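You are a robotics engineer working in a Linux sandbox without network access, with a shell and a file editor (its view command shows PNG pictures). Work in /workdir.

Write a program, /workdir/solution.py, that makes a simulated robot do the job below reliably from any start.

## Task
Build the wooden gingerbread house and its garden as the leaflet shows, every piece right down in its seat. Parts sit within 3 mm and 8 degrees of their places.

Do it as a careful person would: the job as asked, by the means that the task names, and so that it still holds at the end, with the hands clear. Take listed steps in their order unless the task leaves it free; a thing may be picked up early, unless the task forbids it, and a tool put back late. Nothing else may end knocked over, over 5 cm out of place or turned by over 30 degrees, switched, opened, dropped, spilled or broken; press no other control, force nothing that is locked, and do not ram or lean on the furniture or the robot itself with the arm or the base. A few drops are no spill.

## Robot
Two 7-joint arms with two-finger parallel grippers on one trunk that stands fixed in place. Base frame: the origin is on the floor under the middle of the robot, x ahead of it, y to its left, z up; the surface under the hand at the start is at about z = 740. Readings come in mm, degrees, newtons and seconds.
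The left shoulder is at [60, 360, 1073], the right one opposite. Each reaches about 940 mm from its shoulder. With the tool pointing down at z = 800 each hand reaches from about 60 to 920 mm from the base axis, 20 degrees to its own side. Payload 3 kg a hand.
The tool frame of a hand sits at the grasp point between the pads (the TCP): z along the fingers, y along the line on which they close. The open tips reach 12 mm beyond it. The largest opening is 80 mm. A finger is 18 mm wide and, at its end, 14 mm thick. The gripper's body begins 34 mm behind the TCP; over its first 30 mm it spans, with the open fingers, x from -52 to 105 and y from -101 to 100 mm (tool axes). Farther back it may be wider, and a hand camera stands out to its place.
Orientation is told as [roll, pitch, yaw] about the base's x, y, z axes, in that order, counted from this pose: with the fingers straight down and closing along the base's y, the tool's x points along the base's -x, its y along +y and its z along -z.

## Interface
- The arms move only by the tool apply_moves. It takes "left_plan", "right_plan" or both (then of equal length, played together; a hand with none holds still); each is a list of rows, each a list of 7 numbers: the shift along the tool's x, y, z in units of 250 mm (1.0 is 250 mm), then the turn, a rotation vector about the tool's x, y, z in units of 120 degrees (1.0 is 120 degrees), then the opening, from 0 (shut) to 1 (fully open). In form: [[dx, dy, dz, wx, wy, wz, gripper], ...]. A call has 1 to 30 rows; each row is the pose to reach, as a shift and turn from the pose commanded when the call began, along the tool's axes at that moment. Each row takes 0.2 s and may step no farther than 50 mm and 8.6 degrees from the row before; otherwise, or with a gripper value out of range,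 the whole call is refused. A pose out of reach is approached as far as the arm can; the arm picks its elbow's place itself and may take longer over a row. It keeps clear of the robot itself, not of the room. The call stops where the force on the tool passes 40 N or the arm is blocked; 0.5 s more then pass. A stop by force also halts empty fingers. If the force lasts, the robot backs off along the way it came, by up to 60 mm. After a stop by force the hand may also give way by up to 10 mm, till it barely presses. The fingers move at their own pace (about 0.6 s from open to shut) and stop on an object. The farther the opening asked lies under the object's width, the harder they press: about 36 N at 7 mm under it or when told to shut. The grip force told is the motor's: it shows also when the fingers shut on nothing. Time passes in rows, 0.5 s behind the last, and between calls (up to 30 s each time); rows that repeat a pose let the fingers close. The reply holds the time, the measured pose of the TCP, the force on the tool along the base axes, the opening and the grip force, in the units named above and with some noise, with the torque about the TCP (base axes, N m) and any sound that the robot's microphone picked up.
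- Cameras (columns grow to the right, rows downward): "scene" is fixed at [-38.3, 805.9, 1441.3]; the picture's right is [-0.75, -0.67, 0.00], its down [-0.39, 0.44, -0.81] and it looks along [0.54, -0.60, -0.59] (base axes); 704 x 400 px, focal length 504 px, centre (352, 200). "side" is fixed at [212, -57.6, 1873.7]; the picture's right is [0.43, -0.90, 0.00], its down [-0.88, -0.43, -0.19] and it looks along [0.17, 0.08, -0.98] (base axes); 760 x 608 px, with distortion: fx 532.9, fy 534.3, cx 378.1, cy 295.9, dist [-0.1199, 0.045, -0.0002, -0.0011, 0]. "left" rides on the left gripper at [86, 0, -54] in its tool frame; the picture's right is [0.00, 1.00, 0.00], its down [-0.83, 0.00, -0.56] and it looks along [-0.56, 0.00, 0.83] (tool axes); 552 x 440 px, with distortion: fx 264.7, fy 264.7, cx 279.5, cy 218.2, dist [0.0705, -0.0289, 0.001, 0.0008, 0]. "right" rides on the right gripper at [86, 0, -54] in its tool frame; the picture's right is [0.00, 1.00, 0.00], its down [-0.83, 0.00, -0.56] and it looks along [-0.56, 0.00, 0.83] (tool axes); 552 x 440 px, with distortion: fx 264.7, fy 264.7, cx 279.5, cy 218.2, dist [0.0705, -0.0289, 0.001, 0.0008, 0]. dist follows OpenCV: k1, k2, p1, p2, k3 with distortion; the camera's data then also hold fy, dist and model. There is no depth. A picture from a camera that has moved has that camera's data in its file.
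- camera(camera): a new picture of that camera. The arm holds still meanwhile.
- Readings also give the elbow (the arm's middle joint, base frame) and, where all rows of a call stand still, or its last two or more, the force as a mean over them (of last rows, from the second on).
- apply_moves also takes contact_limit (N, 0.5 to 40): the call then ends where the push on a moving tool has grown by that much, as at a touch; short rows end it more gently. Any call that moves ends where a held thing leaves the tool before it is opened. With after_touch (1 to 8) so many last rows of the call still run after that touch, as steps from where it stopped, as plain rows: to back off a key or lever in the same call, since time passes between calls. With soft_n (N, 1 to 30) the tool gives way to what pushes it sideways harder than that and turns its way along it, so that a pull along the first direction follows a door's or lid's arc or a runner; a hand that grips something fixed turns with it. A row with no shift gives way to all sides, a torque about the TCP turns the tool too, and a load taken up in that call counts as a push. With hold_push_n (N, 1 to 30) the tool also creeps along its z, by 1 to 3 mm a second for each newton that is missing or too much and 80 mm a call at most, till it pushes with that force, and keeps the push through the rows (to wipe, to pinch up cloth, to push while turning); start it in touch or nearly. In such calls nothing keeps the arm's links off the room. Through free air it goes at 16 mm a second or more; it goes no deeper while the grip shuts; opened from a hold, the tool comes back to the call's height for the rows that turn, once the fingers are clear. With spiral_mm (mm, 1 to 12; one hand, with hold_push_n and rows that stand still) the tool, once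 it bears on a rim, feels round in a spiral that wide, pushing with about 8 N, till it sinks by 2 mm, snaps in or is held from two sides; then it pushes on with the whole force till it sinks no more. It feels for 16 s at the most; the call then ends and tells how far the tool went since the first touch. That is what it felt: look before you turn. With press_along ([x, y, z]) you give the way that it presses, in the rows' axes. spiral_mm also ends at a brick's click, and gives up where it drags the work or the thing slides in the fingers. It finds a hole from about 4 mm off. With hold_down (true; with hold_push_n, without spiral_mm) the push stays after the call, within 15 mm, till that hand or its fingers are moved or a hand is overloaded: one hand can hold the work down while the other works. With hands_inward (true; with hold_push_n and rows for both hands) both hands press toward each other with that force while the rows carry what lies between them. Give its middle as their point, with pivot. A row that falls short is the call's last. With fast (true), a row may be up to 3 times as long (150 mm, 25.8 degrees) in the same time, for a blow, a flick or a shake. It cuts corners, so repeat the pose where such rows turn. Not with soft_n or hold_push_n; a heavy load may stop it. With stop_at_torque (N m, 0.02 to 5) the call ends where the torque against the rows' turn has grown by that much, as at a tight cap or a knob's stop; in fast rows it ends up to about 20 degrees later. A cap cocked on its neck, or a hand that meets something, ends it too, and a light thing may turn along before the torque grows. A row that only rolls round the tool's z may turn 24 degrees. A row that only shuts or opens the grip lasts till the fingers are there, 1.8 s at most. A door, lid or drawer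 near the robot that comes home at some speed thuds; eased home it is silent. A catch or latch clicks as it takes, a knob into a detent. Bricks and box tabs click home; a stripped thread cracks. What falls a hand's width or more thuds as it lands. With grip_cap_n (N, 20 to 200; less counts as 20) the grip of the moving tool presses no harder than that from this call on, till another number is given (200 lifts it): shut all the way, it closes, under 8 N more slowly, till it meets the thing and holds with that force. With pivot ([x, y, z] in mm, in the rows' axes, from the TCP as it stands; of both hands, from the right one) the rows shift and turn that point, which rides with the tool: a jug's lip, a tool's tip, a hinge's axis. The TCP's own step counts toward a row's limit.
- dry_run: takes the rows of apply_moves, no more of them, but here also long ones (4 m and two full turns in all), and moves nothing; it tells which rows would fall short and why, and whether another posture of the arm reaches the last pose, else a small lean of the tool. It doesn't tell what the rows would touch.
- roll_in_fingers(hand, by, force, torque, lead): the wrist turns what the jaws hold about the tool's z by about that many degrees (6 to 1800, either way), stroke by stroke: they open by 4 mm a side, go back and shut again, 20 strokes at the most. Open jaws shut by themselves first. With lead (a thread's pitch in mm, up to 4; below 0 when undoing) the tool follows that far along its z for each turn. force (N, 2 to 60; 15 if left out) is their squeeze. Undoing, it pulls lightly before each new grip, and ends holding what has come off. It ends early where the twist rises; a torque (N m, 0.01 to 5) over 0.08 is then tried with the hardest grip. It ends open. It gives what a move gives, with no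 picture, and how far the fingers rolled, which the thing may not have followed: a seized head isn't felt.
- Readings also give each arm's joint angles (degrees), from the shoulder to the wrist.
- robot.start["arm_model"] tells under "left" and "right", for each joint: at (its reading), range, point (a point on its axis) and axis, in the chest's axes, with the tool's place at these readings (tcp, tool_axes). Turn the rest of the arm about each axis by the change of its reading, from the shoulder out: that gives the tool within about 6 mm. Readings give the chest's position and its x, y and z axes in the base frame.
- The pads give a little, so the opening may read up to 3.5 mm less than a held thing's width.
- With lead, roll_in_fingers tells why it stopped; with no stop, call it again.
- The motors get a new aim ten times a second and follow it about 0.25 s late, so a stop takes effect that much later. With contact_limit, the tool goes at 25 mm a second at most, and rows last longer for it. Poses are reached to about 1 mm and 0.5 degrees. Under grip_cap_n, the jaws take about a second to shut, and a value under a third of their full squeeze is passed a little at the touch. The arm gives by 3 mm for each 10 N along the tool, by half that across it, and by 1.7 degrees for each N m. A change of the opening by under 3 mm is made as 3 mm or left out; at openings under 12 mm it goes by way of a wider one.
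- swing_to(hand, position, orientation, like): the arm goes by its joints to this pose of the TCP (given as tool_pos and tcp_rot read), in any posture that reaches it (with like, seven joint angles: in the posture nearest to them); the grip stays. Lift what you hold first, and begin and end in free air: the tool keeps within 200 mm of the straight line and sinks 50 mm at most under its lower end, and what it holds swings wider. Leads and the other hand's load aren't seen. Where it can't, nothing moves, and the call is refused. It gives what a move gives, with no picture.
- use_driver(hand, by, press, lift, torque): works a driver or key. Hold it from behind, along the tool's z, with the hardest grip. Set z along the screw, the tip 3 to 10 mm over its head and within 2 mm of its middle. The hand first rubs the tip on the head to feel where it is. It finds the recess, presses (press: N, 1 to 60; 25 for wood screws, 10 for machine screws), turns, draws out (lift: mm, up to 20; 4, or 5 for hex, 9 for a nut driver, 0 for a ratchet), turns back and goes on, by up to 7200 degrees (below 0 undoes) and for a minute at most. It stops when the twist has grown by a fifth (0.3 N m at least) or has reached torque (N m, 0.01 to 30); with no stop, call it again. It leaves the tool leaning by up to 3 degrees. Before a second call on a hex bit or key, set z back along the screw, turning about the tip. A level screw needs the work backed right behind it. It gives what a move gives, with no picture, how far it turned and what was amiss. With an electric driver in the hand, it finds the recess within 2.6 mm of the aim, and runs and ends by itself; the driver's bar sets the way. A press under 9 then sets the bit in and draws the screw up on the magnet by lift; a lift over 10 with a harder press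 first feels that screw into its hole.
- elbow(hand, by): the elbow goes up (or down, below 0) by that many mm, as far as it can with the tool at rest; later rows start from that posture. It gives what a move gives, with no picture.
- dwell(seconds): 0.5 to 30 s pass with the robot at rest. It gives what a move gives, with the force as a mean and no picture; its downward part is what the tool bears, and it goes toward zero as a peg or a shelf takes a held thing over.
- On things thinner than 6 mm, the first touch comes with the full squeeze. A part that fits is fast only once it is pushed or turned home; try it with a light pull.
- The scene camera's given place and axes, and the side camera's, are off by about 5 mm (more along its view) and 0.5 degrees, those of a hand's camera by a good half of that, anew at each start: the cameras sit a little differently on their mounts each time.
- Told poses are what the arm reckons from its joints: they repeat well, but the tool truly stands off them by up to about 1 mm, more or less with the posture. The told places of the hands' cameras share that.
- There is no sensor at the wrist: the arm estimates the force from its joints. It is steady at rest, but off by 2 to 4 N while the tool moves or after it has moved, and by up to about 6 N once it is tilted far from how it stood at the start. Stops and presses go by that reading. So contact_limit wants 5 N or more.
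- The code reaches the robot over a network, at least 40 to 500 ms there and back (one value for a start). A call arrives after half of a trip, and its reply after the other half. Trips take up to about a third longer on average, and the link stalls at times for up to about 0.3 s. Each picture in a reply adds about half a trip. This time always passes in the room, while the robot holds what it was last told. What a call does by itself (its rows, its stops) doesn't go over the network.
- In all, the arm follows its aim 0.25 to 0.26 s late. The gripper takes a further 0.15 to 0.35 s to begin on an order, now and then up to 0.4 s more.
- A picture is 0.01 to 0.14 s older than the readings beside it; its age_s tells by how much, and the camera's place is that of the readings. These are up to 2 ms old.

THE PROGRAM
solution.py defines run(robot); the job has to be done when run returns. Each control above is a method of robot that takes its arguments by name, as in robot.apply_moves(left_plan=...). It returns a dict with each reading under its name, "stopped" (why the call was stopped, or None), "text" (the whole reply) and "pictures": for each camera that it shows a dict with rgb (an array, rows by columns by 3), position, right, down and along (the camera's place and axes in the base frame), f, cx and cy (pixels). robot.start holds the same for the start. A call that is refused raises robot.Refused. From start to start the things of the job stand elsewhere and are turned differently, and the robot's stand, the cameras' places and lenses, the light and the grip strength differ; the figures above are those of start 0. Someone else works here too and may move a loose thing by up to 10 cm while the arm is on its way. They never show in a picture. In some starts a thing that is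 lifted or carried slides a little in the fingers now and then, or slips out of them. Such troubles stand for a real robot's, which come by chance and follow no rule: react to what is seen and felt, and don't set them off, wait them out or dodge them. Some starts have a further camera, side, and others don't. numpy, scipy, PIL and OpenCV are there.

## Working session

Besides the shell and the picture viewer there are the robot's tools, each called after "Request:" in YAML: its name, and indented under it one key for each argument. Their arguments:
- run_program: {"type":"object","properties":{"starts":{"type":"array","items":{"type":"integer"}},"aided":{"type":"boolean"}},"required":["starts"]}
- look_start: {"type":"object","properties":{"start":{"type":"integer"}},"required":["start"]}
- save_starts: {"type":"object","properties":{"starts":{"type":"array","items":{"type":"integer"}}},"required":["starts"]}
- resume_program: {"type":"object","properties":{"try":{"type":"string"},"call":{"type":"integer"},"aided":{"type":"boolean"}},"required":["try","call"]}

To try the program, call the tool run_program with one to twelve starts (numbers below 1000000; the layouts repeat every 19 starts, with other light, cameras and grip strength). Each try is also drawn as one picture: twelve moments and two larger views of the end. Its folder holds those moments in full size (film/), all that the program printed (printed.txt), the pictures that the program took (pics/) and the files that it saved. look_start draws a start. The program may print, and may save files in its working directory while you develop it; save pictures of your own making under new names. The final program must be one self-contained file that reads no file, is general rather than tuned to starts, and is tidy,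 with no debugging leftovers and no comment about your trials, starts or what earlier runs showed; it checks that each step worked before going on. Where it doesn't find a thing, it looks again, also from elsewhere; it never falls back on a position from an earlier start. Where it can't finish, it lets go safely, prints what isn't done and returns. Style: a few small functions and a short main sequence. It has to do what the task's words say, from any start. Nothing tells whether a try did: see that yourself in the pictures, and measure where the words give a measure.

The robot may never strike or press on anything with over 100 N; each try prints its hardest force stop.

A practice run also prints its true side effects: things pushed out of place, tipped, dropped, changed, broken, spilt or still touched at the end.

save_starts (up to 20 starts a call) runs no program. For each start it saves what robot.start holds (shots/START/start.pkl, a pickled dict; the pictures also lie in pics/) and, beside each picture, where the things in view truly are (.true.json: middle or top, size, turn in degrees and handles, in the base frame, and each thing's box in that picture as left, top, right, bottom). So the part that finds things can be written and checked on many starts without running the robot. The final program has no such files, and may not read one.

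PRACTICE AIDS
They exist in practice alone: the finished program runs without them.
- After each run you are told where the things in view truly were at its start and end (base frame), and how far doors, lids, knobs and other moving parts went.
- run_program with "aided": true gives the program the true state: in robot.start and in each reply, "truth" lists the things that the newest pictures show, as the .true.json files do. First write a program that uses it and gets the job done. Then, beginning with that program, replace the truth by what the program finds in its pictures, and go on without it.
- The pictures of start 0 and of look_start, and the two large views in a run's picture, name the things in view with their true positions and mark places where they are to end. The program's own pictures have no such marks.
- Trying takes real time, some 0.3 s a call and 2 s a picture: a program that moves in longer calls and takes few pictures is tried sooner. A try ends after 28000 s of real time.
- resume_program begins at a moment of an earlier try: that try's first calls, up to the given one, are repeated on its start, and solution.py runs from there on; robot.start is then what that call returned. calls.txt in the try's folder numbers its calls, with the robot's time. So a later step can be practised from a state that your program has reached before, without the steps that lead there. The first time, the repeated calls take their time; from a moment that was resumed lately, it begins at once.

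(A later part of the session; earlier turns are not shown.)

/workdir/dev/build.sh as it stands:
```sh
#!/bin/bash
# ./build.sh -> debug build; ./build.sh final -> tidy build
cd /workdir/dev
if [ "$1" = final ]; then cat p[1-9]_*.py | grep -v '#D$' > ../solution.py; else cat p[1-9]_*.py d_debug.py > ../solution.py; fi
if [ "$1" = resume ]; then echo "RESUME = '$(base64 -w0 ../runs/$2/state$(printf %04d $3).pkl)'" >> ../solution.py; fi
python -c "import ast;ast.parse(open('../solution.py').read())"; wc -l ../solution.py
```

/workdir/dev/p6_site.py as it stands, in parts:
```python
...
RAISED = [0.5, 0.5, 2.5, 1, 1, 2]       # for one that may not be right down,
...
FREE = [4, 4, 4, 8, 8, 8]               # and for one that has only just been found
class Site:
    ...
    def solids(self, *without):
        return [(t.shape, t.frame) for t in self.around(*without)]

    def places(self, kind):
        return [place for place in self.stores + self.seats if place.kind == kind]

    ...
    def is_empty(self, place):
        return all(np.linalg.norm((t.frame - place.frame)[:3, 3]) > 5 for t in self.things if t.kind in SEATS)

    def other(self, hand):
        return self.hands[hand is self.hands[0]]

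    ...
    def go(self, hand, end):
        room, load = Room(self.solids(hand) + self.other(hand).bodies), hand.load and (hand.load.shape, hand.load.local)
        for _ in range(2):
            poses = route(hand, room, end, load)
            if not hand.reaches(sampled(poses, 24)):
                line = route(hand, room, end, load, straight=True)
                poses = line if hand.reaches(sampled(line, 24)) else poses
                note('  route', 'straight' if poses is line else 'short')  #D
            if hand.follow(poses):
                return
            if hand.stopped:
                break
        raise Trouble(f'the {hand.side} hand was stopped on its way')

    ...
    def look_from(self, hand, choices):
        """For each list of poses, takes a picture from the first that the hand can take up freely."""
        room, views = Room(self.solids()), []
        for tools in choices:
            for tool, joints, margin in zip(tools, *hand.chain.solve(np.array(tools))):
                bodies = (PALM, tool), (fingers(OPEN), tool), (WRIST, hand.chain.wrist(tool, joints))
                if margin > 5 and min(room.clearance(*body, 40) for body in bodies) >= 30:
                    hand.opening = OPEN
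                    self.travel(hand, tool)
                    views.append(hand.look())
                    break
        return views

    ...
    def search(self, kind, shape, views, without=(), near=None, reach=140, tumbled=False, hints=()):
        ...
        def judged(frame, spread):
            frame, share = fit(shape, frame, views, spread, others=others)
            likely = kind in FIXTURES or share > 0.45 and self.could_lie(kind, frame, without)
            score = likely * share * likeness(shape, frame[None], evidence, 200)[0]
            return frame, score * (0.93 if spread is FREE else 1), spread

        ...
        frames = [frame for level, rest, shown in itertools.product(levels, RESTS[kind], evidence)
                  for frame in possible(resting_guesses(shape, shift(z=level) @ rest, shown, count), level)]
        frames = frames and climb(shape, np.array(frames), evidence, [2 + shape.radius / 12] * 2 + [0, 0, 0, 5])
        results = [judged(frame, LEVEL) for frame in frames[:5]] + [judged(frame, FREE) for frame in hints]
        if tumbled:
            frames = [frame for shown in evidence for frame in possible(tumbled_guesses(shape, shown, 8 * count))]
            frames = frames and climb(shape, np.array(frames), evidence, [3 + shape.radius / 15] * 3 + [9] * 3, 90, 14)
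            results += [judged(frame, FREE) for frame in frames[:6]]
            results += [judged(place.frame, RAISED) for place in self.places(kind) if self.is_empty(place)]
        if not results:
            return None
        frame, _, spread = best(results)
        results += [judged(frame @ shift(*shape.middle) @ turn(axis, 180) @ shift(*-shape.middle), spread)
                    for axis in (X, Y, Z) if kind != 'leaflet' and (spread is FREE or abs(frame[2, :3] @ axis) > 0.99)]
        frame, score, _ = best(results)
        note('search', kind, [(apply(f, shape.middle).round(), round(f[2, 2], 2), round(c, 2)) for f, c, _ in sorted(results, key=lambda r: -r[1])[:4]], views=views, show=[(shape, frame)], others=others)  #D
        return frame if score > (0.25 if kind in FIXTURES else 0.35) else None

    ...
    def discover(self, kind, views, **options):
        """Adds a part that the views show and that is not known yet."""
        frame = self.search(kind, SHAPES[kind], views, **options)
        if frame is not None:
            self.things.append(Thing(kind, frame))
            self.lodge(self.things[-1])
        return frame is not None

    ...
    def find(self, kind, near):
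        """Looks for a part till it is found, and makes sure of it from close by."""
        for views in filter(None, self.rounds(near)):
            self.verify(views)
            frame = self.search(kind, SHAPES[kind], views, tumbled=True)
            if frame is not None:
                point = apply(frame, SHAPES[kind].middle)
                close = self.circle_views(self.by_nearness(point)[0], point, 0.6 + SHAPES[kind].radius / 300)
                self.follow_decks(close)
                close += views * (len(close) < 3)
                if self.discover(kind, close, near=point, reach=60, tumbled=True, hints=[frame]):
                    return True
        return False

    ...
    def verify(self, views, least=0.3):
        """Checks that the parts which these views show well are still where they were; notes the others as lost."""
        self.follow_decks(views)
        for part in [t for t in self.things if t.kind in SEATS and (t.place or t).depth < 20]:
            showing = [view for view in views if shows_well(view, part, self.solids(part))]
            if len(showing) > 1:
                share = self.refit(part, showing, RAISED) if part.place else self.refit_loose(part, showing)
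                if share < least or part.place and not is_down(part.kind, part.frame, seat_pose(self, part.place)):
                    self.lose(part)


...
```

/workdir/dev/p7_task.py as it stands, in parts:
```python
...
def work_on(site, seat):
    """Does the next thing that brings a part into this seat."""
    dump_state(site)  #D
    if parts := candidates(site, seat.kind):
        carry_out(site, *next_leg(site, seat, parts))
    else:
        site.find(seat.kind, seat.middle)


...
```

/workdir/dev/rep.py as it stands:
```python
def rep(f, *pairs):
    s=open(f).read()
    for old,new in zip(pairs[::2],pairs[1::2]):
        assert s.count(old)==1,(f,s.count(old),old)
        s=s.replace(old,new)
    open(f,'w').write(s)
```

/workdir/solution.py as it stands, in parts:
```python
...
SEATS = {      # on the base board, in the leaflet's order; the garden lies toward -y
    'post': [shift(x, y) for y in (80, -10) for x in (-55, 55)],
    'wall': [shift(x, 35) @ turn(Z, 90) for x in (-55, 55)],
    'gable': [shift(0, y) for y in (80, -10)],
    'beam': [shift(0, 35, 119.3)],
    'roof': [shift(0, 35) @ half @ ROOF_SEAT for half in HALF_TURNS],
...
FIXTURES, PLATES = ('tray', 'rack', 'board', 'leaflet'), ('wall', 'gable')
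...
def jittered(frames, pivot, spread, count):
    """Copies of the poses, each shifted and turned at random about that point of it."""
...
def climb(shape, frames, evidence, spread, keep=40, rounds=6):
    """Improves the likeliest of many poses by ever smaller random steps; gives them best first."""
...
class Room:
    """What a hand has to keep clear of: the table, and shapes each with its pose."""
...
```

```bash
cd /workdir/dev; cat > /tmp/ed2.py <<'EOF'
from rep import rep
rep('p6_site.py',
'''    def places(self, kind):
''','''    def missed(self):
        """The parts that are missed in their places, and may still be close to them."""
        return [(t.shape, t.frame) for t in self.lost if (t.place or t).depth]

    def places(self, kind):
''',
'''        room, load = Room(self.solids(hand) + self.other(hand).bodies), hand.load and (hand.load.shape, hand.load.local)
''','''        room = Room(self.solids(hand) + self.missed() + self.other(hand).bodies)
        load = hand.load and (hand.load.shape, hand.load.local)
''',
'''        room, views = Room(self.solids()), []
''','''        room, views = Room(self.solids() + self.missed()), []
''',
'''            results += [judged(place.frame, RAISED) for place in self.places(kind) if self.is_empty(place)]
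''','''        if tumbled and (empty := [place.frame for place in self.places(kind) if self.is_empty(place)]):
            askew = climb(shape, jittered(empty, shape.middle, [5, 5, 5, 4, 4, 4], 1500), evidence, [1.5] * 6, 20, 8)
            results += [judged(frame, RAISED) for frame in empty] + [judged(frame, FREE) for frame in askew[:2]]
''',
'''                close += views * (len(close) < 3)
                if self.discover(kind, close, near=point, reach=60, tumbled=True, hints=[frame]):
''','''                shown = close + views * (len(close) < 3)
                if close and self.discover(kind, shown, near=point, reach=60, tumbled=True, hints=[frame]):
''',
'''        for part in [t for t in self.things if t.kind in SEATS and (t.place or t).depth < 20]:
''','''        captive = [t for t in self.things if t.kind in ('post', *PLATES) and t.place in self.seats]
        for part in [t for t in self.things if t.kind in SEATS and t not in captive]:
''')
rep('p7_task.py',
'''        site.find(seat.kind, seat.middle)
''','''        site.lost.append(seat)
''')
EOF
PYTHONPATH=. python /tmp/ed2.py; ./build.sh; echo "RESUME = '$(base64 -w0 ../runs/030_start35/state0869.pkl) $(base64 -w0 ../runs/030_start36/state0760.pkl)'" >> ../solution.py
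```

```text
2374 ../solution.py
```

Request:
resume_program:
  try: "030_start35"
  call: 869

```text
start 35: the program ran to its end; ended at 1769 s after 196 calls; force stops 0; side effects: none; picture: runs/033_start35/film.png
truly, at the start (base frame, mm): snowy base board middle [507.0, -19.0, 749.0], turned -89.0 degrees; grooved corner post middle [467.0, -266.0, 787.0], turned -86.0 degrees; grooved corner post middle [471.0, -326.0, 787.0], turned -86.0 degrees; grooved corner post middle [475.0, -386.0, 787.0], turned -86.0 degrees; grooved corner post middle [480.0, -445.0, 787.0], turned -86.0 degrees; window wall middle [479.0, 228.0, 788.0], turned -88.0 degrees; window wall middle [529.0, 230.0, 788.0], turned -88.0 degrees; door gable middle [579.0, 232.0, 809.0], turned -88.0 degrees; door gable middle [629.0, 234.0, 809.0], turned -88.0 degrees; white ridge beam middle [366.0, -21.0, 753.0], turned 7.0 degrees; roof panel middle [364.0, 195.0, 756.0], turned -5.0 degrees; roof panel middle [340.0, 339.0, 756.0], turned 9.0 degrees; red chimney middle [670.0, -343.0, 763.0], turned 52.0 degrees; wooden lollipop middle [540.0, -301.0, 791.0], turned -86.0 degrees; wooden lollipop middle [547.0, -401.0, 791.0], turned -86.0 degrees; wooden gumdrop middle [292.0, -159.0, 756.0], turned 4.0 degrees
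truly, at the end (base frame, mm): snowy base board middle [507.0, -19.0, 749.0], turned -89.0 degrees; grooved corner post middle [586.0, 37.0, 787.0], turned 91.0 degrees; grooved corner post middle [588.0, -73.0, 787.0], turned 91.0 degrees; grooved corner post middle [496.0, 36.0, 787.0], turned -89.0 degrees; grooved corner post middle [498.0, -74.0, 787.0], turned -89.0 degrees; window wall middle [541.0, 36.0, 801.0], turned 1.0 degrees; window wall middle [543.0, -73.0, 801.0], turned -179.0 degrees; door gable middle [587.0, -18.0, 822.0], turned -89.0 degrees; door gable middle [497.0, -19.0, 822.0], turned -89.0 degrees; white ridge beam middle [543.0, -18.0, 883.0], turned -89.0 degrees; roof panel middle [543.0, -68.0, 868.0], turned 91.0 degrees; roof panel middle [542.0, 31.0, 868.0], turned -89.0 degrees; red chimney middle [543.0, -18.0, 908.0], turned 0.0 degrees; wooden lollipop middle [461.0, 86.0, 791.0], turned -89.0 degrees; wooden lollipop middle [464.0, -126.0, 791.0], turned 91.0 degrees; wooden gumdrop middle [425.0, -48.0, 762.0], turned 145.0 degrees
The house and its garden are built.
```

```bash
cd /workdir/runs/033_start35; grep -v -E "follow|refit (lolli|fence|gum|beam|chim)" log.txt | cut -c1-260
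```

```text
0s c1 p0 LEG fence right 3.8 56 0.25 [  0.     0.    18.    19.61 -19.61  88.44] goal 
1436s c13 p2 gripped fence 55.7 [-0.31  0.21 -0.27 -0.03  0.02 -0.07] 
1447s c20 p3 load fence [-0.05  0.   -0.26 -0.21  0.33  0.21] 0.81 still 0.81  #7
1452s c22 p4 load fence [ 0.03  0.01 -0.26 -0.37  0.28  0.14] 0.8 still 0.8  #9
1455s c24 p4 pushed fence False [-0.09  0.76 20.1  -0.01  0.08 -0.3 ] 
1457s c25 p4 felt fence [-0.14  1.   19.21  0.09  0.27 -0.42] 
1459s c28 p5 load fence [ 6.77  0.03 14.68  0.03 -0.1   0.04] 0.71 MOVED 0.37  #11
1459s c29 p5 LEG fence right 0.8 56 0.25 [  0.04   0.13  34.54  19.54 -19.5   88.5 ] goal 
1464s c33 p6 load fence [ 0.33  0.03  0.46 -0.24 -0.06  0.05] 0.93 still 0.93  #13
1466s c35 p7 load fence [ 0.27  0.02  0.54 -0.19 -0.05 -0.02] 0.91 still 0.91  #15
1474s c39 p7 pushed fence True [-0.16 -0.12 -0.24  0.12 -0.01 -0.1 ] 
1478s c43 p8 left fence 0.81 1 [ 0.54  0.74 -0.    0.59  0.15 -0.09] 
1544s c86 p20 refit roof [-0.01  0.04 -0.08  0.33 -0.22  0.13] 0.9  #26
1544s c86 p20 refit roof [ 0.28  0.58  0.29 -0.09 -0.05  0.08] 0.38  #27
1588s c106 p26 refit roof [ 0.05  0.02 -0.01 -0.21  0.07  0.08] 0.89  #40
1588s c106 p26 search roof [(array([544.,  35., 872.]), 0.82, 0.65), (array([544.,  35., 872.]), 0.82, 0.65), (array([544.,  35., 872.]), 0.82, 0.62), (array([501., 208., 773.]), -0.9, 0.0)]  #47
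1628s c124 p32 search roof [(array([545.,  35., 871.]), 0.81, 0.72), (array([545.,  35., 871.]), 0.81, 0.71), (array([545.,  35., 871.]), 0.81, 0.71), (array([545.,  35., 871.]), 0.81, 0.67)]  #51
1628s c125 p32 LEG roof left 2.8 18 2 [  -2.5     0.     23.03  -23.03   -0.   -178.52] goal 
1662s c130 p33 refit roof [-0.66 -0.22 -0.1   0.12  0.16 -0.04] 0.9  #52
1664s c132 p34 refit roof [ 0.01 -0.01  0.32 -0.02  0.06  0.02] 0.89  #53
1664s c132 p34 refit roof [ 0.04  0.   -0.03 -0.   -0.02 -0.  ] 0.9  #54
1670s c136 p34 gripped roof 17.1 [-0.54 -0.06 -0.07 -0.01 -0.05  0.18] 
1673s c139 p35 load roof [-0.37 -0.02  0.23  0.02 -0.12  0.11] 0.93 still 0.93  #55
1675s c143 p36 load roof [-0.   -0.    0.01  0.   -0.    0.  ] 0.92 still 0.92  #56
1675s c143 p36 refit gable [ 0.08  0.27  0.03  0.14 -0.15 -0.07] 0.68  #58
1675s c143 p36 refit gable [-0.02 -0.21  0.02 -0.2   0.06  0.03] 0.71  #59
1678s c145 p37 load roof [ 0.    0.02  0.   -0.01 -0.   -0.01] 0.92 still 0.92  #60
1678s c145 p37 refit gable [ 0.54  0.02 -0.04 -0.05 -0.29  0.36] 0.72  #62
1678s c145 p37 refit gable [ 0.43  0.08  0.02 -0.   -0.26 -0.48] 0.72  #63
1686s c149 p37 pushed roof True [-0.17  1.04  0.19  0.02  0.06  0.06] 
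1686s c150 p38 load roof [ 0.03 -0.06 -0.04 -0.    0.   -0.09] 0.87 still 0.87  #64
1691s c154 p39 refit roof [-0.78  0.88  0.08  0.04 -0.02 -0.01] 0.91  #66
1691s c154 p39 left roof 0.91 1 [-0.56  0.88  0.39  0.04 -0.02 -0.01] 
1751s c194 p51 refit roof [-0.03  0.09  0.09  0.3  -0.   -0.01] 0.9  #74
1751s c194 p51 refit roof [ 0.14 -0.11 -0.02 -0.21 -0.24  0.13] 0.91  #81
1769s c196 p51 END cpu 88.31 wall 405.53 rss 563 
```

Request:
resume_program:
  try: "030_start36"
  call: 760

```text
start 36: the program ran to its end; ended at 1564 s after 163 calls; force stops 0; side effects: none; picture: runs/034_start36/film.png
truly, at the start (base frame, mm): snowy base board middle [648.0, -4.0, 749.0], turned 174.0 degrees; grooved corner post middle [653.0, -183.0, 787.0], turned -83.0 degrees; grooved corner post middle [660.0, -243.0, 787.0], turned -83.0 degrees; grooved corner post middle [668.0, -302.0, 787.0], turned -83.0 degrees; grooved corner post middle [675.0, -362.0, 787.0], turned -83.0 degrees; window wall middle [644.0, 289.0, 788.0], turned -89.0 degrees; window wall middle [694.0, 290.0, 788.0], turned -89.0 degrees; door gable middle [744.0, 291.0, 809.0], turned -89.0 degrees; door gable middle [794.0, 292.0, 809.0], turned -89.0 degrees; white ridge beam middle [455.0, -50.0, 753.0], turned 22.0 degrees; roof panel middle [508.0, 235.0, 756.0], turned 23.0 degrees; roof panel middle [598.0, 427.0, 756.0], turned 104.0 degrees; red chimney middle [782.0, -158.0, 751.0], turned 66.0 degrees; wooden lollipop middle [727.0, -214.0, 791.0], turned -83.0 degrees; wooden lollipop middle [740.0, -313.0, 791.0], turned -83.0 degrees; wooden gumdrop middle [449.0, -255.0, 756.0], turned 31.0 degrees
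truly, at the end (base frame, mm): snowy base board middle [648.0, -4.0, 749.0], turned 174.0 degrees; grooved corner post middle [693.0, -89.0, 787.0], turned -96.0 degrees; grooved corner post middle [584.0, -77.0, 787.0], turned 83.0 degrees; grooved corner post middle [703.0, 1.0, 787.0], turned -96.0 degrees; grooved corner post middle [594.0, 12.0, 787.0], turned 84.0 degrees; window wall middle [698.0, -45.0, 801.0], turned -96.0 degrees; window wall middle [589.0, -33.0, 801.0], turned 84.0 degrees; door gable middle [638.0, -84.0, 822.0], turned -6.0 degrees; door gable middle [648.0, 7.0, 822.0], turned -6.0 degrees; white ridge beam middle [643.0, -38.0, 883.0], turned -6.0 degrees; roof panel middle [594.0, -33.0, 868.0], turned -6.0 degrees; roof panel middle [692.0, -43.0, 868.0], turned 174.0 degrees; red chimney middle [643.0, -38.0, 908.0], turned 85.0 degrees; wooden lollipop middle [758.0, 32.0, 791.0], turned 174.0 degrees; wooden lollipop middle [547.0, 52.0, 791.0], turned -6.0 degrees; wooden gumdrop middle [626.0, 46.0, 762.0], turned -84.0 degrees
The house and its garden are built.
```

```bash
cd /workdir/dev; grep -v -E "follow|refit" ../runs/034_start36/log.txt | cut -c1-200; mkdir -p old9; cp p*.py d_debug.py old9/; ./build.sh
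```

```text
1261s c3 p0 LEG fence right 4.4 56 0.25 [  0.     0.    29.   -16.48  16.48  88.9 ] goal 
1282s c16 p2 gripped fence 55.2 [ 0.13 -0.09 -0.13 -0.17 -0.01  0.04] 
1292s c23 p3 load fence [0.05 0.04 0.25 0.1  0.17 0.03] 0.9 still 0.9  #7
1295s c25 p4 load fence [0.21 0.07 0.3  0.21 0.38 0.02] 0.87 still 0.87  #9
1303s c30 p4 pushed fence True [-0.77 -0.24 -0.09 -0.25  0.03  0.05] 
1308s c34 p5 left fence 0.82 1 [-0.06  0.56  0.    0.52  0.19  0.13] 
1407s c84 p18 search roof [(array([699., -47., 871.]), 0.83, 0.56), (array([699., -47., 871.]), 0.83, 0.55), (array([699., -47., 872.]), 0.81, 0.38), (array([703., 245., 773.]), -0.89, 0.0)]  #40
1437s c97 p22 search roof [(array([699., -47., 870.]), 0.83, 0.62), (array([699., -47., 870.]), 0.83, 0.6), (array([699., -47., 870.]), 0.83, 0.6), (array([699., -47., 870.]), 0.83, 0.6)]  #44
1437s c98 p22 LEG roof right 2.6 18 2 [  2.3    0.    23.11  -0.   -16.57  -0.  ] goal 
1464s c109 p24 gripped roof 16.8 [-0.45  0.45  0.05  0.18  0.19 -0.04] 
1467s c112 p25 load roof [ 0.35  0.01 -0.42  0.03  0.01  0.07] 0.97 still 0.97  #48
1470s c116 p26 load roof [ 0.07  0.01 -0.09  0.02  0.    0.01] 0.96 still 0.96  #49
1473s c118 p27 load roof [ 0.    0.   -0.01  0.    0.01 -0.01] 0.95 still 0.95  #53
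1482s c122 p27 pushed roof True [ 0.02  0.36  0.76 -0.04 -0.32 -0.08] 
1482s c123 p28 load roof [-0.04 -0.01  0.03  0.04  0.36  0.02] 0.84 still 0.84  #57
1488s c127 p29 left roof 0.93 1 [ 0.75  0.6   0.52 -0.09  0.22 -0.13] 
1564s c163 p38 END cpu 55.3 wall 226.58 rss 501 
2374 ../solution.py
```

Request:
run_program:
  starts: [54,55,38,39]

```text
start 54: the program ran to its end; ended at 9594 s after 5723 calls; force stops 35, the hardest at 70 N; side effects: none; picture: runs/035_start54/film.png
truly, at the start (base frame, mm): snowy base board middle [507.0, -19.0, 749.0], turned -89.0 degrees; grooved corner post middle [467.0, -266.0, 787.0], turned -86.0 degrees; grooved corner post middle [471.0, -326.0, 787.0], turned -86.0 degrees; grooved corner post middle [475.0, -386.0, 787.0], turned -86.0 degrees; grooved corner post middle [480.0, -445.0, 787.0], turned -86.0 degrees; window wall middle [479.0, 228.0, 788.0], turned -88.0 degrees; window wall middle [529.0, 230.0, 788.0], turned -88.0 degrees; door gable middle [579.0, 232.0, 809.0], turned -88.0 degrees; door gable middle [629.0, 234.0, 809.0], turned -88.0 degrees; white ridge beam middle [366.0, -21.0, 753.0], turned 7.0 degrees; roof panel middle [364.0, 195.0, 756.0], turned -5.0 degrees; roof panel middle [340.0, 339.0, 756.0], turned 9.0 degrees; red chimney middle [670.0, -343.0, 763.0], turned 52.0 degrees; wooden lollipop middle [540.0, -301.0, 791.0], turned -86.0 degrees; wooden lollipop middle [547.0, -401.0, 791.0], turned -86.0 degrees; wooden gumdrop middle [292.0, -159.0, 756.0], turned 4.0 degrees
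truly, at the end (base frame, mm): snowy base board middle [507.0, -19.0, 749.0], turned -89.0 degrees; grooved corner post middle [587.0, 38.0, 787.0], turned -89.0 degrees; grooved corner post middle [588.0, -73.0, 787.0], turned -179.0 degrees; grooved corner post middle [497.0, 36.0, 787.0], turned -179.0 degrees; grooved corner post middle [447.0, -80.0, 768.0], turned 74.0 degrees; window wall middle [542.0, 37.0, 801.0], turned 1.0 degrees; window wall middle [535.0, -123.0, 761.0], turned 93.0 degrees; door gable middle [587.0, -17.0, 822.0], turned 90.0 degrees; door gable middle [434.0, -29.0, 774.0], turned -75.0 degrees; white ridge beam middle [459.0, -14.0, 788.0], turned 99.0 degrees; roof panel middle [349.0, 274.0, 756.0], turned -1.0 degrees; roof panel middle [547.0, 439.0, 756.0], turned 87.0 degrees; red chimney middle [670.0, -343.0, 763.0], turned 52.0 degrees; wooden lollipop middle [540.0, -301.0, 791.0], turned -86.0 degrees; wooden lollipop middle [547.0, -400.0, 791.0], turned -86.0 degrees; wooden gumdrop middle [292.0, -159.0, 756.0], turned 4.0 degrees
Trying again: the gable did not stay in its place.
Trying again: the gable did not stay in its place.
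Trying again: the roof did not stay in its place.
Trying again: the roof did not stay in its place.
Trying again: the roof did not stay in its place.
Trying again: the roof did not stay in its place.
Trying again: the fingers missed the beam.
Trying again: the beam slipped out of the fingers.
Trying again: the beam did not stay in its place.
Trying again: the left hand was stopped on its way.
Trying again: the right hand was stopped on its way.
Trying again: the right hand was stopped on its way.
Trying again: the right hand was stopped on its way.
Trying again: the left hand was stopped on its way.
Trying again: the left hand was stopped on its way.
Trying again: the right hand was stopped on its way.
Trying again: the left hand was stopped on its way.
Trying again: the left hand was stopped on its way.
Trying again: the left hand was stopped on its way.
Trying again: the left hand was stopped on its way.
Trying again: the left hand was stopped on its way.
Trying again: the left hand was stopped on its way.
Trying again: the left hand was stopped on its way.
Trying again: the left hand was stopped on its way.
Trying again: the left hand was stopped on its way.
Trying again: the left hand was stopped on its way.
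Trying again: the left hand was stopped on its way.
Trying again: the left hand was stopped on its way.
Trying again: the right hand was stopped on its way.
Trying again: the left hand was stopped on its way.
Trying again: the right hand was stopped on its way.
Trying again: the left hand was stopped on its way.
Trying again: the left hand was stopped on its way.
Trying again: the left hand was stopped on its way.
Trying again: the right hand was stopped on its way.
Trying again: the left hand was stopped on its way.
Trying again: the left hand was stopped on its way.
Trying again: the left hand was stopped on its way.
Trying again: the left hand was stopped on its way.
Trying again: the right hand was stopped on its way.
Trying again: the left hand was stopped on its way.
Trying again: the left hand was stopped on its way.
Trying again: the left hand was stopped on its way.
Not done. Still to be seated: beam, roof, roof, chimney, lollipop, lollipop, gumdrop, gumdrop, gumdrop, gumdrop, fence, fence.

start 55: the program ran to its end; ended at 1262 s after 835 calls; force stops 0; side effects: none; picture: runs/035_start55/film.png
truly, at the start (base frame, mm): snowy base board middle [648.0, -4.0, 749.0], turned 174.0 degrees; grooved corner post middle [653.0, -183.0, 787.0], turned -83.0 degrees; grooved corner post middle [660.0, -243.0, 787.0], turned -83.0 degrees; grooved corner post middle [668.0, -302.0, 787.0], turned -83.0 degrees; grooved corner post middle [675.0, -362.0, 787.0], turned -83.0 degrees; window wall middle [644.0, 289.0, 788.0], turned -89.0 degrees; window wall middle [694.0, 290.0, 788.0], turned -89.0 degrees; door gable middle [744.0, 291.0, 809.0], turned -89.0 degrees; door gable middle [794.0, 292.0, 809.0], turned -89.0 degrees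; white ridge beam middle [455.0, -50.0, 753.0], turned 22.0 degrees; roof panel middle [508.0, 235.0, 756.0], turned 23.0 degrees; roof panel middle [598.0, 427.0, 756.0], turned 104.0 degrees; red chimney middle [782.0, -158.0, 751.0], turned 66.0 degrees; wooden lollipop middle [727.0, -214.0, 791.0], turned -83.0 degrees; wooden lollipop middle [740.0, -313.0, 791.0], turned -83.0 degrees; wooden gumdrop middle [449.0, -255.0, 756.0], turned 31.0 degrees
truly, at the end (base frame, mm): snowy base board middle [648.0, -4.0, 749.0], turned 174.0 degrees; grooved corner post middle [694.0, -89.0, 787.0], turned -96.0 degrees; grooved corner post middle [585.0, -77.0, 787.0], turned 84.0 degrees; grooved corner post middle [704.0, 1.0, 787.0], turned -96.0 degrees; grooved corner post middle [594.0, 12.0, 787.0], turned 84.0 degrees; window wall middle [699.0, -44.0, 801.0], turned -96.0 degrees; window wall middle [590.0, -32.0, 801.0], turned -96.0 degrees; door gable middle [639.0, -83.0, 822.0], turned 174.0 degrees; door gable middle [649.0, 7.0, 822.0], turned 174.0 degrees; white ridge beam middle [645.0, -38.0, 883.0], turned -6.0 degrees; roof panel middle [595.0, -34.0, 868.0], turned -6.0 degrees; roof panel middle [693.0, -44.0, 868.0], turned -6.0 degrees; red chimney middle [645.0, -38.0, 908.0], turned 175.0 degrees; wooden lollipop middle [758.0, 30.0, 791.0], turned -6.0 degrees; wooden lollipop middle [547.0, 53.0, 791.0], turned -6.0 degrees; wooden gumdrop middle [680.0, 40.0, 762.0], turned -101.0 degrees
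The house and its garden are built.

start 38: the program ran to its end; ended at 1430 s after 964 calls; force stops 0; side effects: none; picture: runs/035_start38/film.png
truly, at the start (base frame, mm): snowy base board middle [541.0, 77.0, 749.0], turned -86.0 degrees; grooved corner post middle [548.0, -125.0, 787.0], turned -90.0 degrees; grooved corner post middle [548.0, -185.0, 787.0], turned -90.0 degrees; grooved corner post middle [548.0, -245.0, 787.0], turned -90.0 degrees; grooved corner post middle [548.0, -305.0, 787.0], turned -90.0 degrees; window wall middle [534.0, 326.0, 788.0], turned -77.0 degrees; window wall middle [583.0, 337.0, 788.0], turned -77.0 degrees; door gable middle [631.0, 349.0, 809.0], turned -77.0 degrees; door gable middle [680.0, 360.0, 809.0], turned -77.0 degrees; white ridge beam middle [362.0, 145.0, 753.0], turned -14.0 degrees; roof panel middle [403.0, 338.0, 756.0], turned -19.0 degrees; roof panel middle [577.0, 555.0, 756.0], turned -56.0 degrees; red chimney middle [356.0, -199.0, 763.0], turned -59.0 degrees; wooden lollipop middle [618.0, -165.0, 791.0], turned -90.0 degrees; wooden lollipop middle [618.0, -265.0, 791.0], turned -90.0 degrees; wooden gumdrop middle [694.0, -229.0, 756.0], turned -172.0 degrees
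truly, at the end (base frame, mm): snowy base board middle [541.0, 77.0, 749.0], turned -86.0 degrees; grooved corner post middle [617.0, 138.0, 787.0], turned 93.0 degrees; grooved corner post middle [624.0, 28.0, 787.0], turned 95.0 degrees; grooved corner post middle [527.0, 132.0, 787.0], turned 94.0 degrees; grooved corner post middle [535.0, 22.0, 787.0], turned -175.0 degrees; window wall middle [572.0, 135.0, 801.0], turned -176.0 degrees; window wall middle [580.0, 25.0, 801.0], turned -176.0 degrees; door gable middle [620.0, 83.0, 822.0], turned -86.0 degrees; door gable middle [531.0, 76.0, 822.0], turned 94.0 degrees; white ridge beam middle [576.0, 79.0, 883.0], turned 94.0 degrees; roof panel middle [579.0, 30.0, 868.0], turned 94.0 degrees; roof panel middle [572.0, 129.0, 868.0], turned -86.0 degrees; red chimney middle [577.0, 80.0, 908.0], turned 4.0 degrees; wooden lollipop middle [488.0, 180.0, 791.0], turned -86.0 degrees; wooden lollipop middle [503.0, -31.0, 791.0], turned -86.0 degrees; wooden gumdrop middle [460.0, 45.0, 762.0], turned -122.0 degrees
Trying again: the post slipped out of the fingers.
Trying again: the gumdrop slipped out of the fingers.
The house and its garden are built.

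start 39: the program ran to its end; ended at 1248 s after 794 calls; force stops 1, the hardest at 40 N; side effects: none; picture: runs/035_start39/film.png
truly, at the start (base frame, mm): snowy base board middle [673.0, 49.0, 749.0], turned -179.0 degrees; grooved corner post middle [603.0, -188.0, 787.0], turned -94.0 degrees; grooved corner post middle [600.0, -247.0, 787.0], turned -94.0 degrees; grooved corner post middle [596.0, -307.0, 787.0], turned -94.0 degrees; grooved corner post middle [592.0, -367.0, 787.0], turned -94.0 degrees; window wall middle [621.0, 364.0, 788.0], turned -107.0 degrees; window wall middle [668.0, 350.0, 788.0], turned -107.0 degrees; door gable middle [716.0, 335.0, 809.0], turned -107.0 degrees; door gable middle [764.0, 321.0, 809.0], turned -107.0 degrees; white ridge beam middle [471.0, 16.0, 753.0], turned -178.0 degrees; roof panel middle [469.0, 281.0, 756.0], turned -156.0 degrees; roof panel middle [486.0, 442.0, 756.0], turned 160.0 degrees; red chimney middle [428.0, -23.0, 763.0], turned 139.0 degrees; wooden lollipop middle [671.0, -232.0, 791.0], turned -94.0 degrees; wooden lollipop middle [665.0, -332.0, 791.0], turned -94.0 degrees; wooden gumdrop middle [430.0, 143.0, 756.0], turned 87.0 degrees
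truly, at the end (base frame, mm): snowy base board middle [673.0, 49.0, 749.0], turned -179.0 degrees; grooved corner post middle [730.0, -30.0, 787.0], turned 91.0 degrees; grooved corner post middle [620.0, -33.0, 787.0], turned -180.0 degrees; grooved corner post middle [728.0, 60.0, 787.0], turned 91.0 degrees; grooved corner post middle [618.0, 58.0, 787.0], turned 91.0 degrees; window wall middle [729.0, 15.0, 801.0], turned -89.0 degrees; window wall middle [620.0, 13.0, 801.0], turned -88.0 degrees; door gable middle [675.0, -32.0, 822.0], turned -179.0 degrees; door gable middle [673.0, 59.0, 822.0], turned -179.0 degrees; white ridge beam middle [674.0, 13.0, 883.0], turned -179.0 degrees; roof panel middle [624.0, 13.0, 868.0], turned -179.0 degrees; roof panel middle [723.0, 15.0, 868.0], turned -179.0 degrees; red chimney middle [674.0, 13.0, 908.0], turned 91.0 degrees; wooden lollipop middle [778.0, 96.0, 791.0], turned -179.0 degrees; wooden lollipop middle [566.0, 91.0, 791.0], turned -179.0 degrees; wooden gumdrop middle [699.0, 96.0, 762.0], turned 56.0 degrees
The house and its garden are built.
```

```bash
cd /workdir/runs/035_start54; grep -n -m1 TROUBLE log.txt; awk '/LEG wall/{f=1} f' log.txt | head -110 | cut -c1-230
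```

```text
169:524s c370 p76 TROUBLE the gable did not stay in its place 
272s c195 p42 LEG wall left 5.7 6 0.25 [26.  0. 81.  0. 35.  0.] goal 
278s c200 p43 follow rack [ 0.62  0.08 -0.55 -0.2   0.04 -0.02] 0.88  #65
278s c200 p43 refit wall [-0.05 -0.   -0.07  0.01  0.01  0.05] 0.77  #66
279s c202 p44 follow rack [-0.02  0.22  0.1   0.12 -0.04 -0.02] 0.84  #67
279s c202 p44 refit wall [-0.11 -0.2  -0.13 -0.11 -0.01  0.04] 0.81  #68
279s c202 p44 follow rack [ 0.04 -0.1  -0.22 -0.09  0.01 -0.  ] 0.87  #69
279s c202 p44 refit wall [ 0.05 -0.13 -0.18 -0.13 -0.   -0.02] 0.83  #70
285s c206 p44 gripped wall 5.4 [-0.12  0.39  0.23 -0.07  0.15  0.02] 
299s c214 p45 load wall [-0.19 -0.32 -0.02 -0.05 -0.08  0.02] 0.9 still 0.9  #71
299s c214 p45 follow board [-0.18 -0.09 -0.09 -0.04  0.3   0.09] 0.8  #72
301s c216 p46 load wall [-0.2  -0.29  0.07 -0.01 -0.1   0.01] 0.9 still 0.9  #73
301s c216 p46 follow board [ 0.08  0.25  0.21 -0.02 -0.   -0.03] 0.82  #74
310s c221 p46 pushed wall True [ 0.32 -0.2  -0.57  0.03  0.07 -0.13] 
313s c225 p47 follow board [-0.03 -0.    0.04  0.05 -0.07  0.01] 0.79  #75
313s c225 p47 refit wall [-0.15 -0.65 -1.07 -0.09  0.37 -0.01] 0.84  #76
313s c225 p47 left wall 0.84 1 [-0.15 -0.66 -0.   -0.09  0.37 -0.01] 
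313s c226 p47 LEG wall left 6.2 6 0.25 [-26.   0.  81.   0. -35.   0.] goal 
326s c232 p48 follow rack [-0.26 -0.12 -0.81 -0.25 -0.    0.1 ] 0.8  #77
326s c232 p48 refit wall [ 0.22  0.01 -0.03  0.05 -0.   -0.04] 0.83  #78
327s c234 p49 follow rack [-0.11  0.07  0.47 -0.11 -0.04 -0.01] 0.74  #79
327s c234 p49 refit wall [-0.16  0.07 -0.07  0.03 -0.19  0.04] 0.87  #80
327s c234 p49 follow rack [ 0.02 -0.08 -0.17  0.03  0.05 -0.08] 0.76  #81
327s c234 p49 refit wall [ 0.44 -0.16 -0.1  -0.12 -0.04  0.06] 0.82  #82
333s c238 p49 gripped wall 5.4 [ 0.22  0.12  0.09  0.11 -0.05 -0.08] 
339s c244 p50 load wall [-0.06 -0.21 -0.08  0.05 -0.08 -0.  ] 0.88 still 0.88  #83
339s c244 p50 follow board [ 0.6  -0.53 -0.23  0.    0.22  0.35] 0.86  #84
341s c246 p51 load wall [ 2.13 -0.32 -4.87  0.22  0.04 -0.44] 0.84 MOVED 0.72  #85
341s c246 p51 follow board [-0.08 -0.14 -0.3  -0.01 -0.04 -0.04] 0.83  #86
341s c247 p51 LEG wall left 1.4 6 0.25 [-21.57   0.33  78.04   0.34 -35.08  -0.36] goal 
352s c252 p52 load wall [-0.02 -0.08  0.07 -0.15  0.02  0.3 ] 0.88 still 0.88  #87
352s c252 p52 follow board [-0.09  0.39 -0.1  -0.09  0.19 -0.33] 0.87  #88
354s c254 p53 load wall [ 0.02 -0.01 -0.05  0.15  0.08 -0.01] 0.82 still 0.82  #89
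354s c254 p53 follow board [-0.04 -0.02 -0.04 -0.06  0.   -0.03] 0.84  #90
360s c258 p53 pushed wall False [-4.04 -0.41 46.64  0.21 -0.19  0.28] 
362s c259 p53 felt wall [-4.25 -0.86 41.76  0.29 -0.49  0.34] 
371s c265 p54 follow board [-0.11 -0.05 -0.31 -0.02  0.04  0.06] 0.71  #91
371s c265 p54 refit wall [ 0.14 -0.22  6.13  0.93 -0.06 -0.78] 0.56  #92
395s c284 p60 follow board [ 0.05 -0.27 -0.05  0.11 -0.02 -0.04] 0.75  #93
395s c284 p60 refit wall [-0.57  0.84 -4.03 -0.01  0.69  0.98] 0.51  #94
395s c284 p60 left wall 0.51 7 [-0.42  0.69  2.11  0.92  0.63  0.2 ] 
395s c285 p60 LEG gable left 0.0 6 0.25 [  0.   0. 108.   0.  -0.   0.] goal 
402s c290 p61 follow rack [ 0.25 -0.34 -0.17 -0.14 -0.06  0.02] 0.88  #95
402s c290 p61 refit gable [ 0.38  0.69 -0.05  0.36 -0.3   0.01] 0.89  #96
403s c292 p62 follow rack [-0.1  -0.17  0.17  0.01  0.04  0.03] 0.88  #97
403s c292 p62 refit gable [-0.19  0.18 -0.05  0.09  0.09  0.03] 0.89  #98
403s c292 p62 follow rack [ 0.04  0.03 -0.03  0.   -0.02 -0.01] 0.89  #99
403s c292 p62 refit gable [ 0.04  0.01 -0.05  0.   -0.03 -0.02] 0.91  #100
409s c296 p62 gripped gable 5.7 [ 0.16 -0.32 -0.42 -0.16  0.15  0.45] 
415s c302 p63 load gable [ 0.14 -0.31 -0.02 -0.03  0.2  -0.14] 0.95 still 0.95  #101
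415s c302 p63 follow board [-0.31  0.19 -0.14  0.01  0.17 -0.02] 0.63  #102
416s c304 p64 load gable [ 0.14 -0.31 -0.02 -0.03  0.22 -0.14] 0.95 still 0.95  #103
416s c304 p64 follow board [ 0.13  0.32  0.22  0.05 -0.1   0.05] 0.59  #104
421s c307 p64 pushed gable False [-0.56 -0.1  70.6  -0.13 -0.22 -0.06] 
423s c308 p64 felt gable [ 1.    0.09 70.2  -0.23 -0.62 -0.06] 
424s c311 p65 load gable [ 0.13 -0.28 -0.02  0.14  0.03 -0.11] 0.93 still 0.93  #105
424s c311 p65 follow board [ 0.12  0.21 -0.2  -0.01  0.01 -0.01] 0.58  #106
429s c314 p65 pushed gable False [-0.54  0.66 70.72 -0.11 -0.06  0.05] 
430s c315 p65 felt gable [-0.26  0.74 70.21  0.09 -0.27 -0.04] 
447s c316 p65   spiral t: 447.3 | left_tool_pos: [591.7, -16.3, 934.3] | left_tcp_rot: [0.2, 0.0, -85.9] | left_ft_force: [-4.2, 0.8, 9.6] | left_mean force: [-1.71, 1.46, 8.14] | left_wrist_torque: [-0.33, 0.04, -0.09] | left_wid
447s c316 p65 felt gable [-1.95  4.45 67.91 -0.01 -0.16  3.35] 
452s c321 p66 load gable [ 0.06 -0.28 -0.    0.07  0.05 -0.2 ] 0.74 still 0.74  #107
452s c321 p66 follow board [-0.1  -0.28 -0.01 -0.09 -0.01  0.01] 0.57  #108
459s c325 p66 pushed gable False [ 0.66  0.59 58.53 -0.24 -0.21  0.02] 
460s c326 p66 felt gable [ 1.74  1.05 56.32  0.06 -0.41  0.02] 
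468s c328 p66   stop apply_moves stopped in row 5 (left hand): it sank and bears again, or is held from two sides; the commanded pose is now the measured one [-0.1, 1.5, 3.2] 
468s c328 p66   spiral t: 467.8 | left_tool_pos: [587.5, -16.7, 911.1] | left_tcp_rot: [0.2, -1.7, -89.4] | left_ft_force: [-0.1, 1.5, 3.2] | left_mean force: [-1.16, 2.17, 7.66] | left_wrist_torque: [-0.35, 0.01, 0.15] | left_wid
468s c328 p66 felt gable [ 1.69  0.38 45.06  0.15 -1.81  0.02] 
472s c332 p67 load gable [  1.52  -0.29  -2.15  -0.03 -32.55  -0.12] 0.75 MOVED 0.7  #109
472s c332 p67 follow board [ 0.07 -0.13  0.12  0.   -0.   -0.  ] 0.61  #110
472s c333 p67 LEG gable left 1.2 6 0.25 [ -0.04   0.29 105.79  -0.03  32.7   -0.12] goal 
481s c338 p68 load gable [ 0.14 -0.03 -0.08 -0.11 -0.11 -0.05] 0.95 still 0.95  #111
481s c338 p68 follow board [ 0.19  0.05 -0.13 -0.    0.17 -0.05] 0.68  #112
483s c340 p69 load gable [ 0.14 -0.01 -0.07 -0.08 -0.1  -0.04] 0.97 still 0.97  #113
483s c340 p69 follow board [-0.09  0.11 -0.1   0.01 -0.02  0.02] 0.7  #114
492s c345 p69 pushed gable False [ 1.33 -0.86  4.88 -0.03  0.18  0.19] 
493s c346 p69 felt gable [ 1.03 -0.95  4.28 -0.03  0.18  0.19] 
498s c350 p70 follow board [-0.31  0.49  0.22 -0.06 -0.09 -0.03] 0.52  #115
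498s c350 p70 refit gable [ 1.68 -0.04  1.05  0.08 -0.98 -0.13] 0.84  #116
524s c370 p76 follow board [-0.1  -0.46 -0.   -0.04 -0.27  0.1 ] 0.51  #117
524s c370 p76 refit gable [-0.28 -0.29  2.78 -0.18  0.62 -0.03] 0.83  #118
524s c370 p76 left gable 0.83 7 [ 1.36 -0.33  3.83 -0.09 -0.37 -0.17] 
524s c370 p76 TROUBLE the gable did not stay in its place 
562s c394 p82 follow rack [-0.55  0.96  0.46 -0.03  0.2  -0.28] 0.86  #119
562s c394 p82 follow board [-0.09 -0.17  0.35  0.04 -0.01 -0.11] 0.55  #120
562s c394 p82 refit beam [-0.17 -0.06  0.58 -0.06  0.04 -0.16] 0.88  #121
562s c394 p82 search gable [(array([586., -16., 827.]), 1.0, 0.71), (array([586., -16., 827.]), 1.0, 0.68), (array([586., -16., 827.]), 1.0, 0.68), (array([586., -17., 829.]), 1.0, 0.46)]  #122
594s c412 p88 follow rack [ 0.15 -0.26  0.33 -0.03 -0.06  0.1 ] 0.86  #123
594s c412 p88 follow board [ 0.   -0.18 -0.04  0.06  0.04  0.02] 0.57  #124
594s c412 p88 search gable [(array([586., -16., 827.]), 1.0, 0.71), (array([586., -16., 827.]), 1.0, 0.7), (array([586., -16., 827.]), 1.0, 0.7), (array([586., -16., 827.]), 1.0, 0.69)]  #125
619s c415 p88 LEG gable left 0.0 6 0.25 [  0.   0. 108.   0.  -0.   0.] goal 
626s c420 p89 refit gable [ 0.46  0.21 -0.29  0.13 -0.48  0.07] 0.85  #126
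627s c422 p90 refit gable [-0.18  0.26  0.03  0.13  0.2   0.05] 0.84  #127
627s c422 p90 refit gable [ 0.08  0.08  0.06  0.06 -0.08 -0.  ] 0.86  #128
632s c426 p90 gripped gable 5.7 [-0.02  0.05 -0.47 -0.04  0.33 -0.02] 
637s c432 p91 load gable [-0.06 -0.29 -0.06  0.03  0.03 -0.12] 0.94 still 0.94  #129
637s c432 p91 follow board [ 0.26  0.38 -0.06 -0.02  0.06  0.04] 0.6  #130
639s c434 p92 load gable [-0.07 -0.3  -0.06  0.01  0.03 -0.12] 0.92 still 0.92  #131
639s c434 p92 follow board [ 0.15 -0.01 -0.    0.01 -0.02  0.01] 0.56  #132
648s c439 p92 pushed gable False [-0.34  0.97  4.39  0.29 -0.2   0.06] 
650s c440 p92 felt gable [ 0.23  0.86  3.49  0.39 -0.4   0.06] 
654s c444 p93 follow board [-0.57 -0.27  0.16  0.05 -0.09  0.01] 0.47  #133
654s c444 p93 refit gable [ 0.11  0.9   1.57 -0.36 -0.19  0.44] 0.69  #134
675s c463 p99 follow board [ 0.18 -0.04 -0.03  0.04 -0.26  0.11] 0.56  #135
675s c463 p99 refit gable [-0.08  0.04 -1.21  0.   -1.18 -0.06] 0.76  #136
675s c463 p99 left gable 0.76 7 [ 0.03  0.93  0.35 -0.35 -1.37  0.38] 
675s c464 p99 LEG gable left 0.0 6 0.25 [  0.   0. 108.   0.  -0.   0.] goal 
686s c469 p100 follow rack [ 0.37 -0.13  0.46 -0.02  0.04  0.17] 0.9  #137
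686s c469 p100 refit gable [ 0.33  0.63 -0.2   0.4  -0.29 -0.02] 0.85  #138
687s c471 p101 follow rack [-0.17 -0.14  0.02  0.01  0.01  0.03] 0.9  #139
687s c471 p101 refit gable [-0.14 -0.1  -0.51 -0.08  0.08  0.02] 0.86  #140
```

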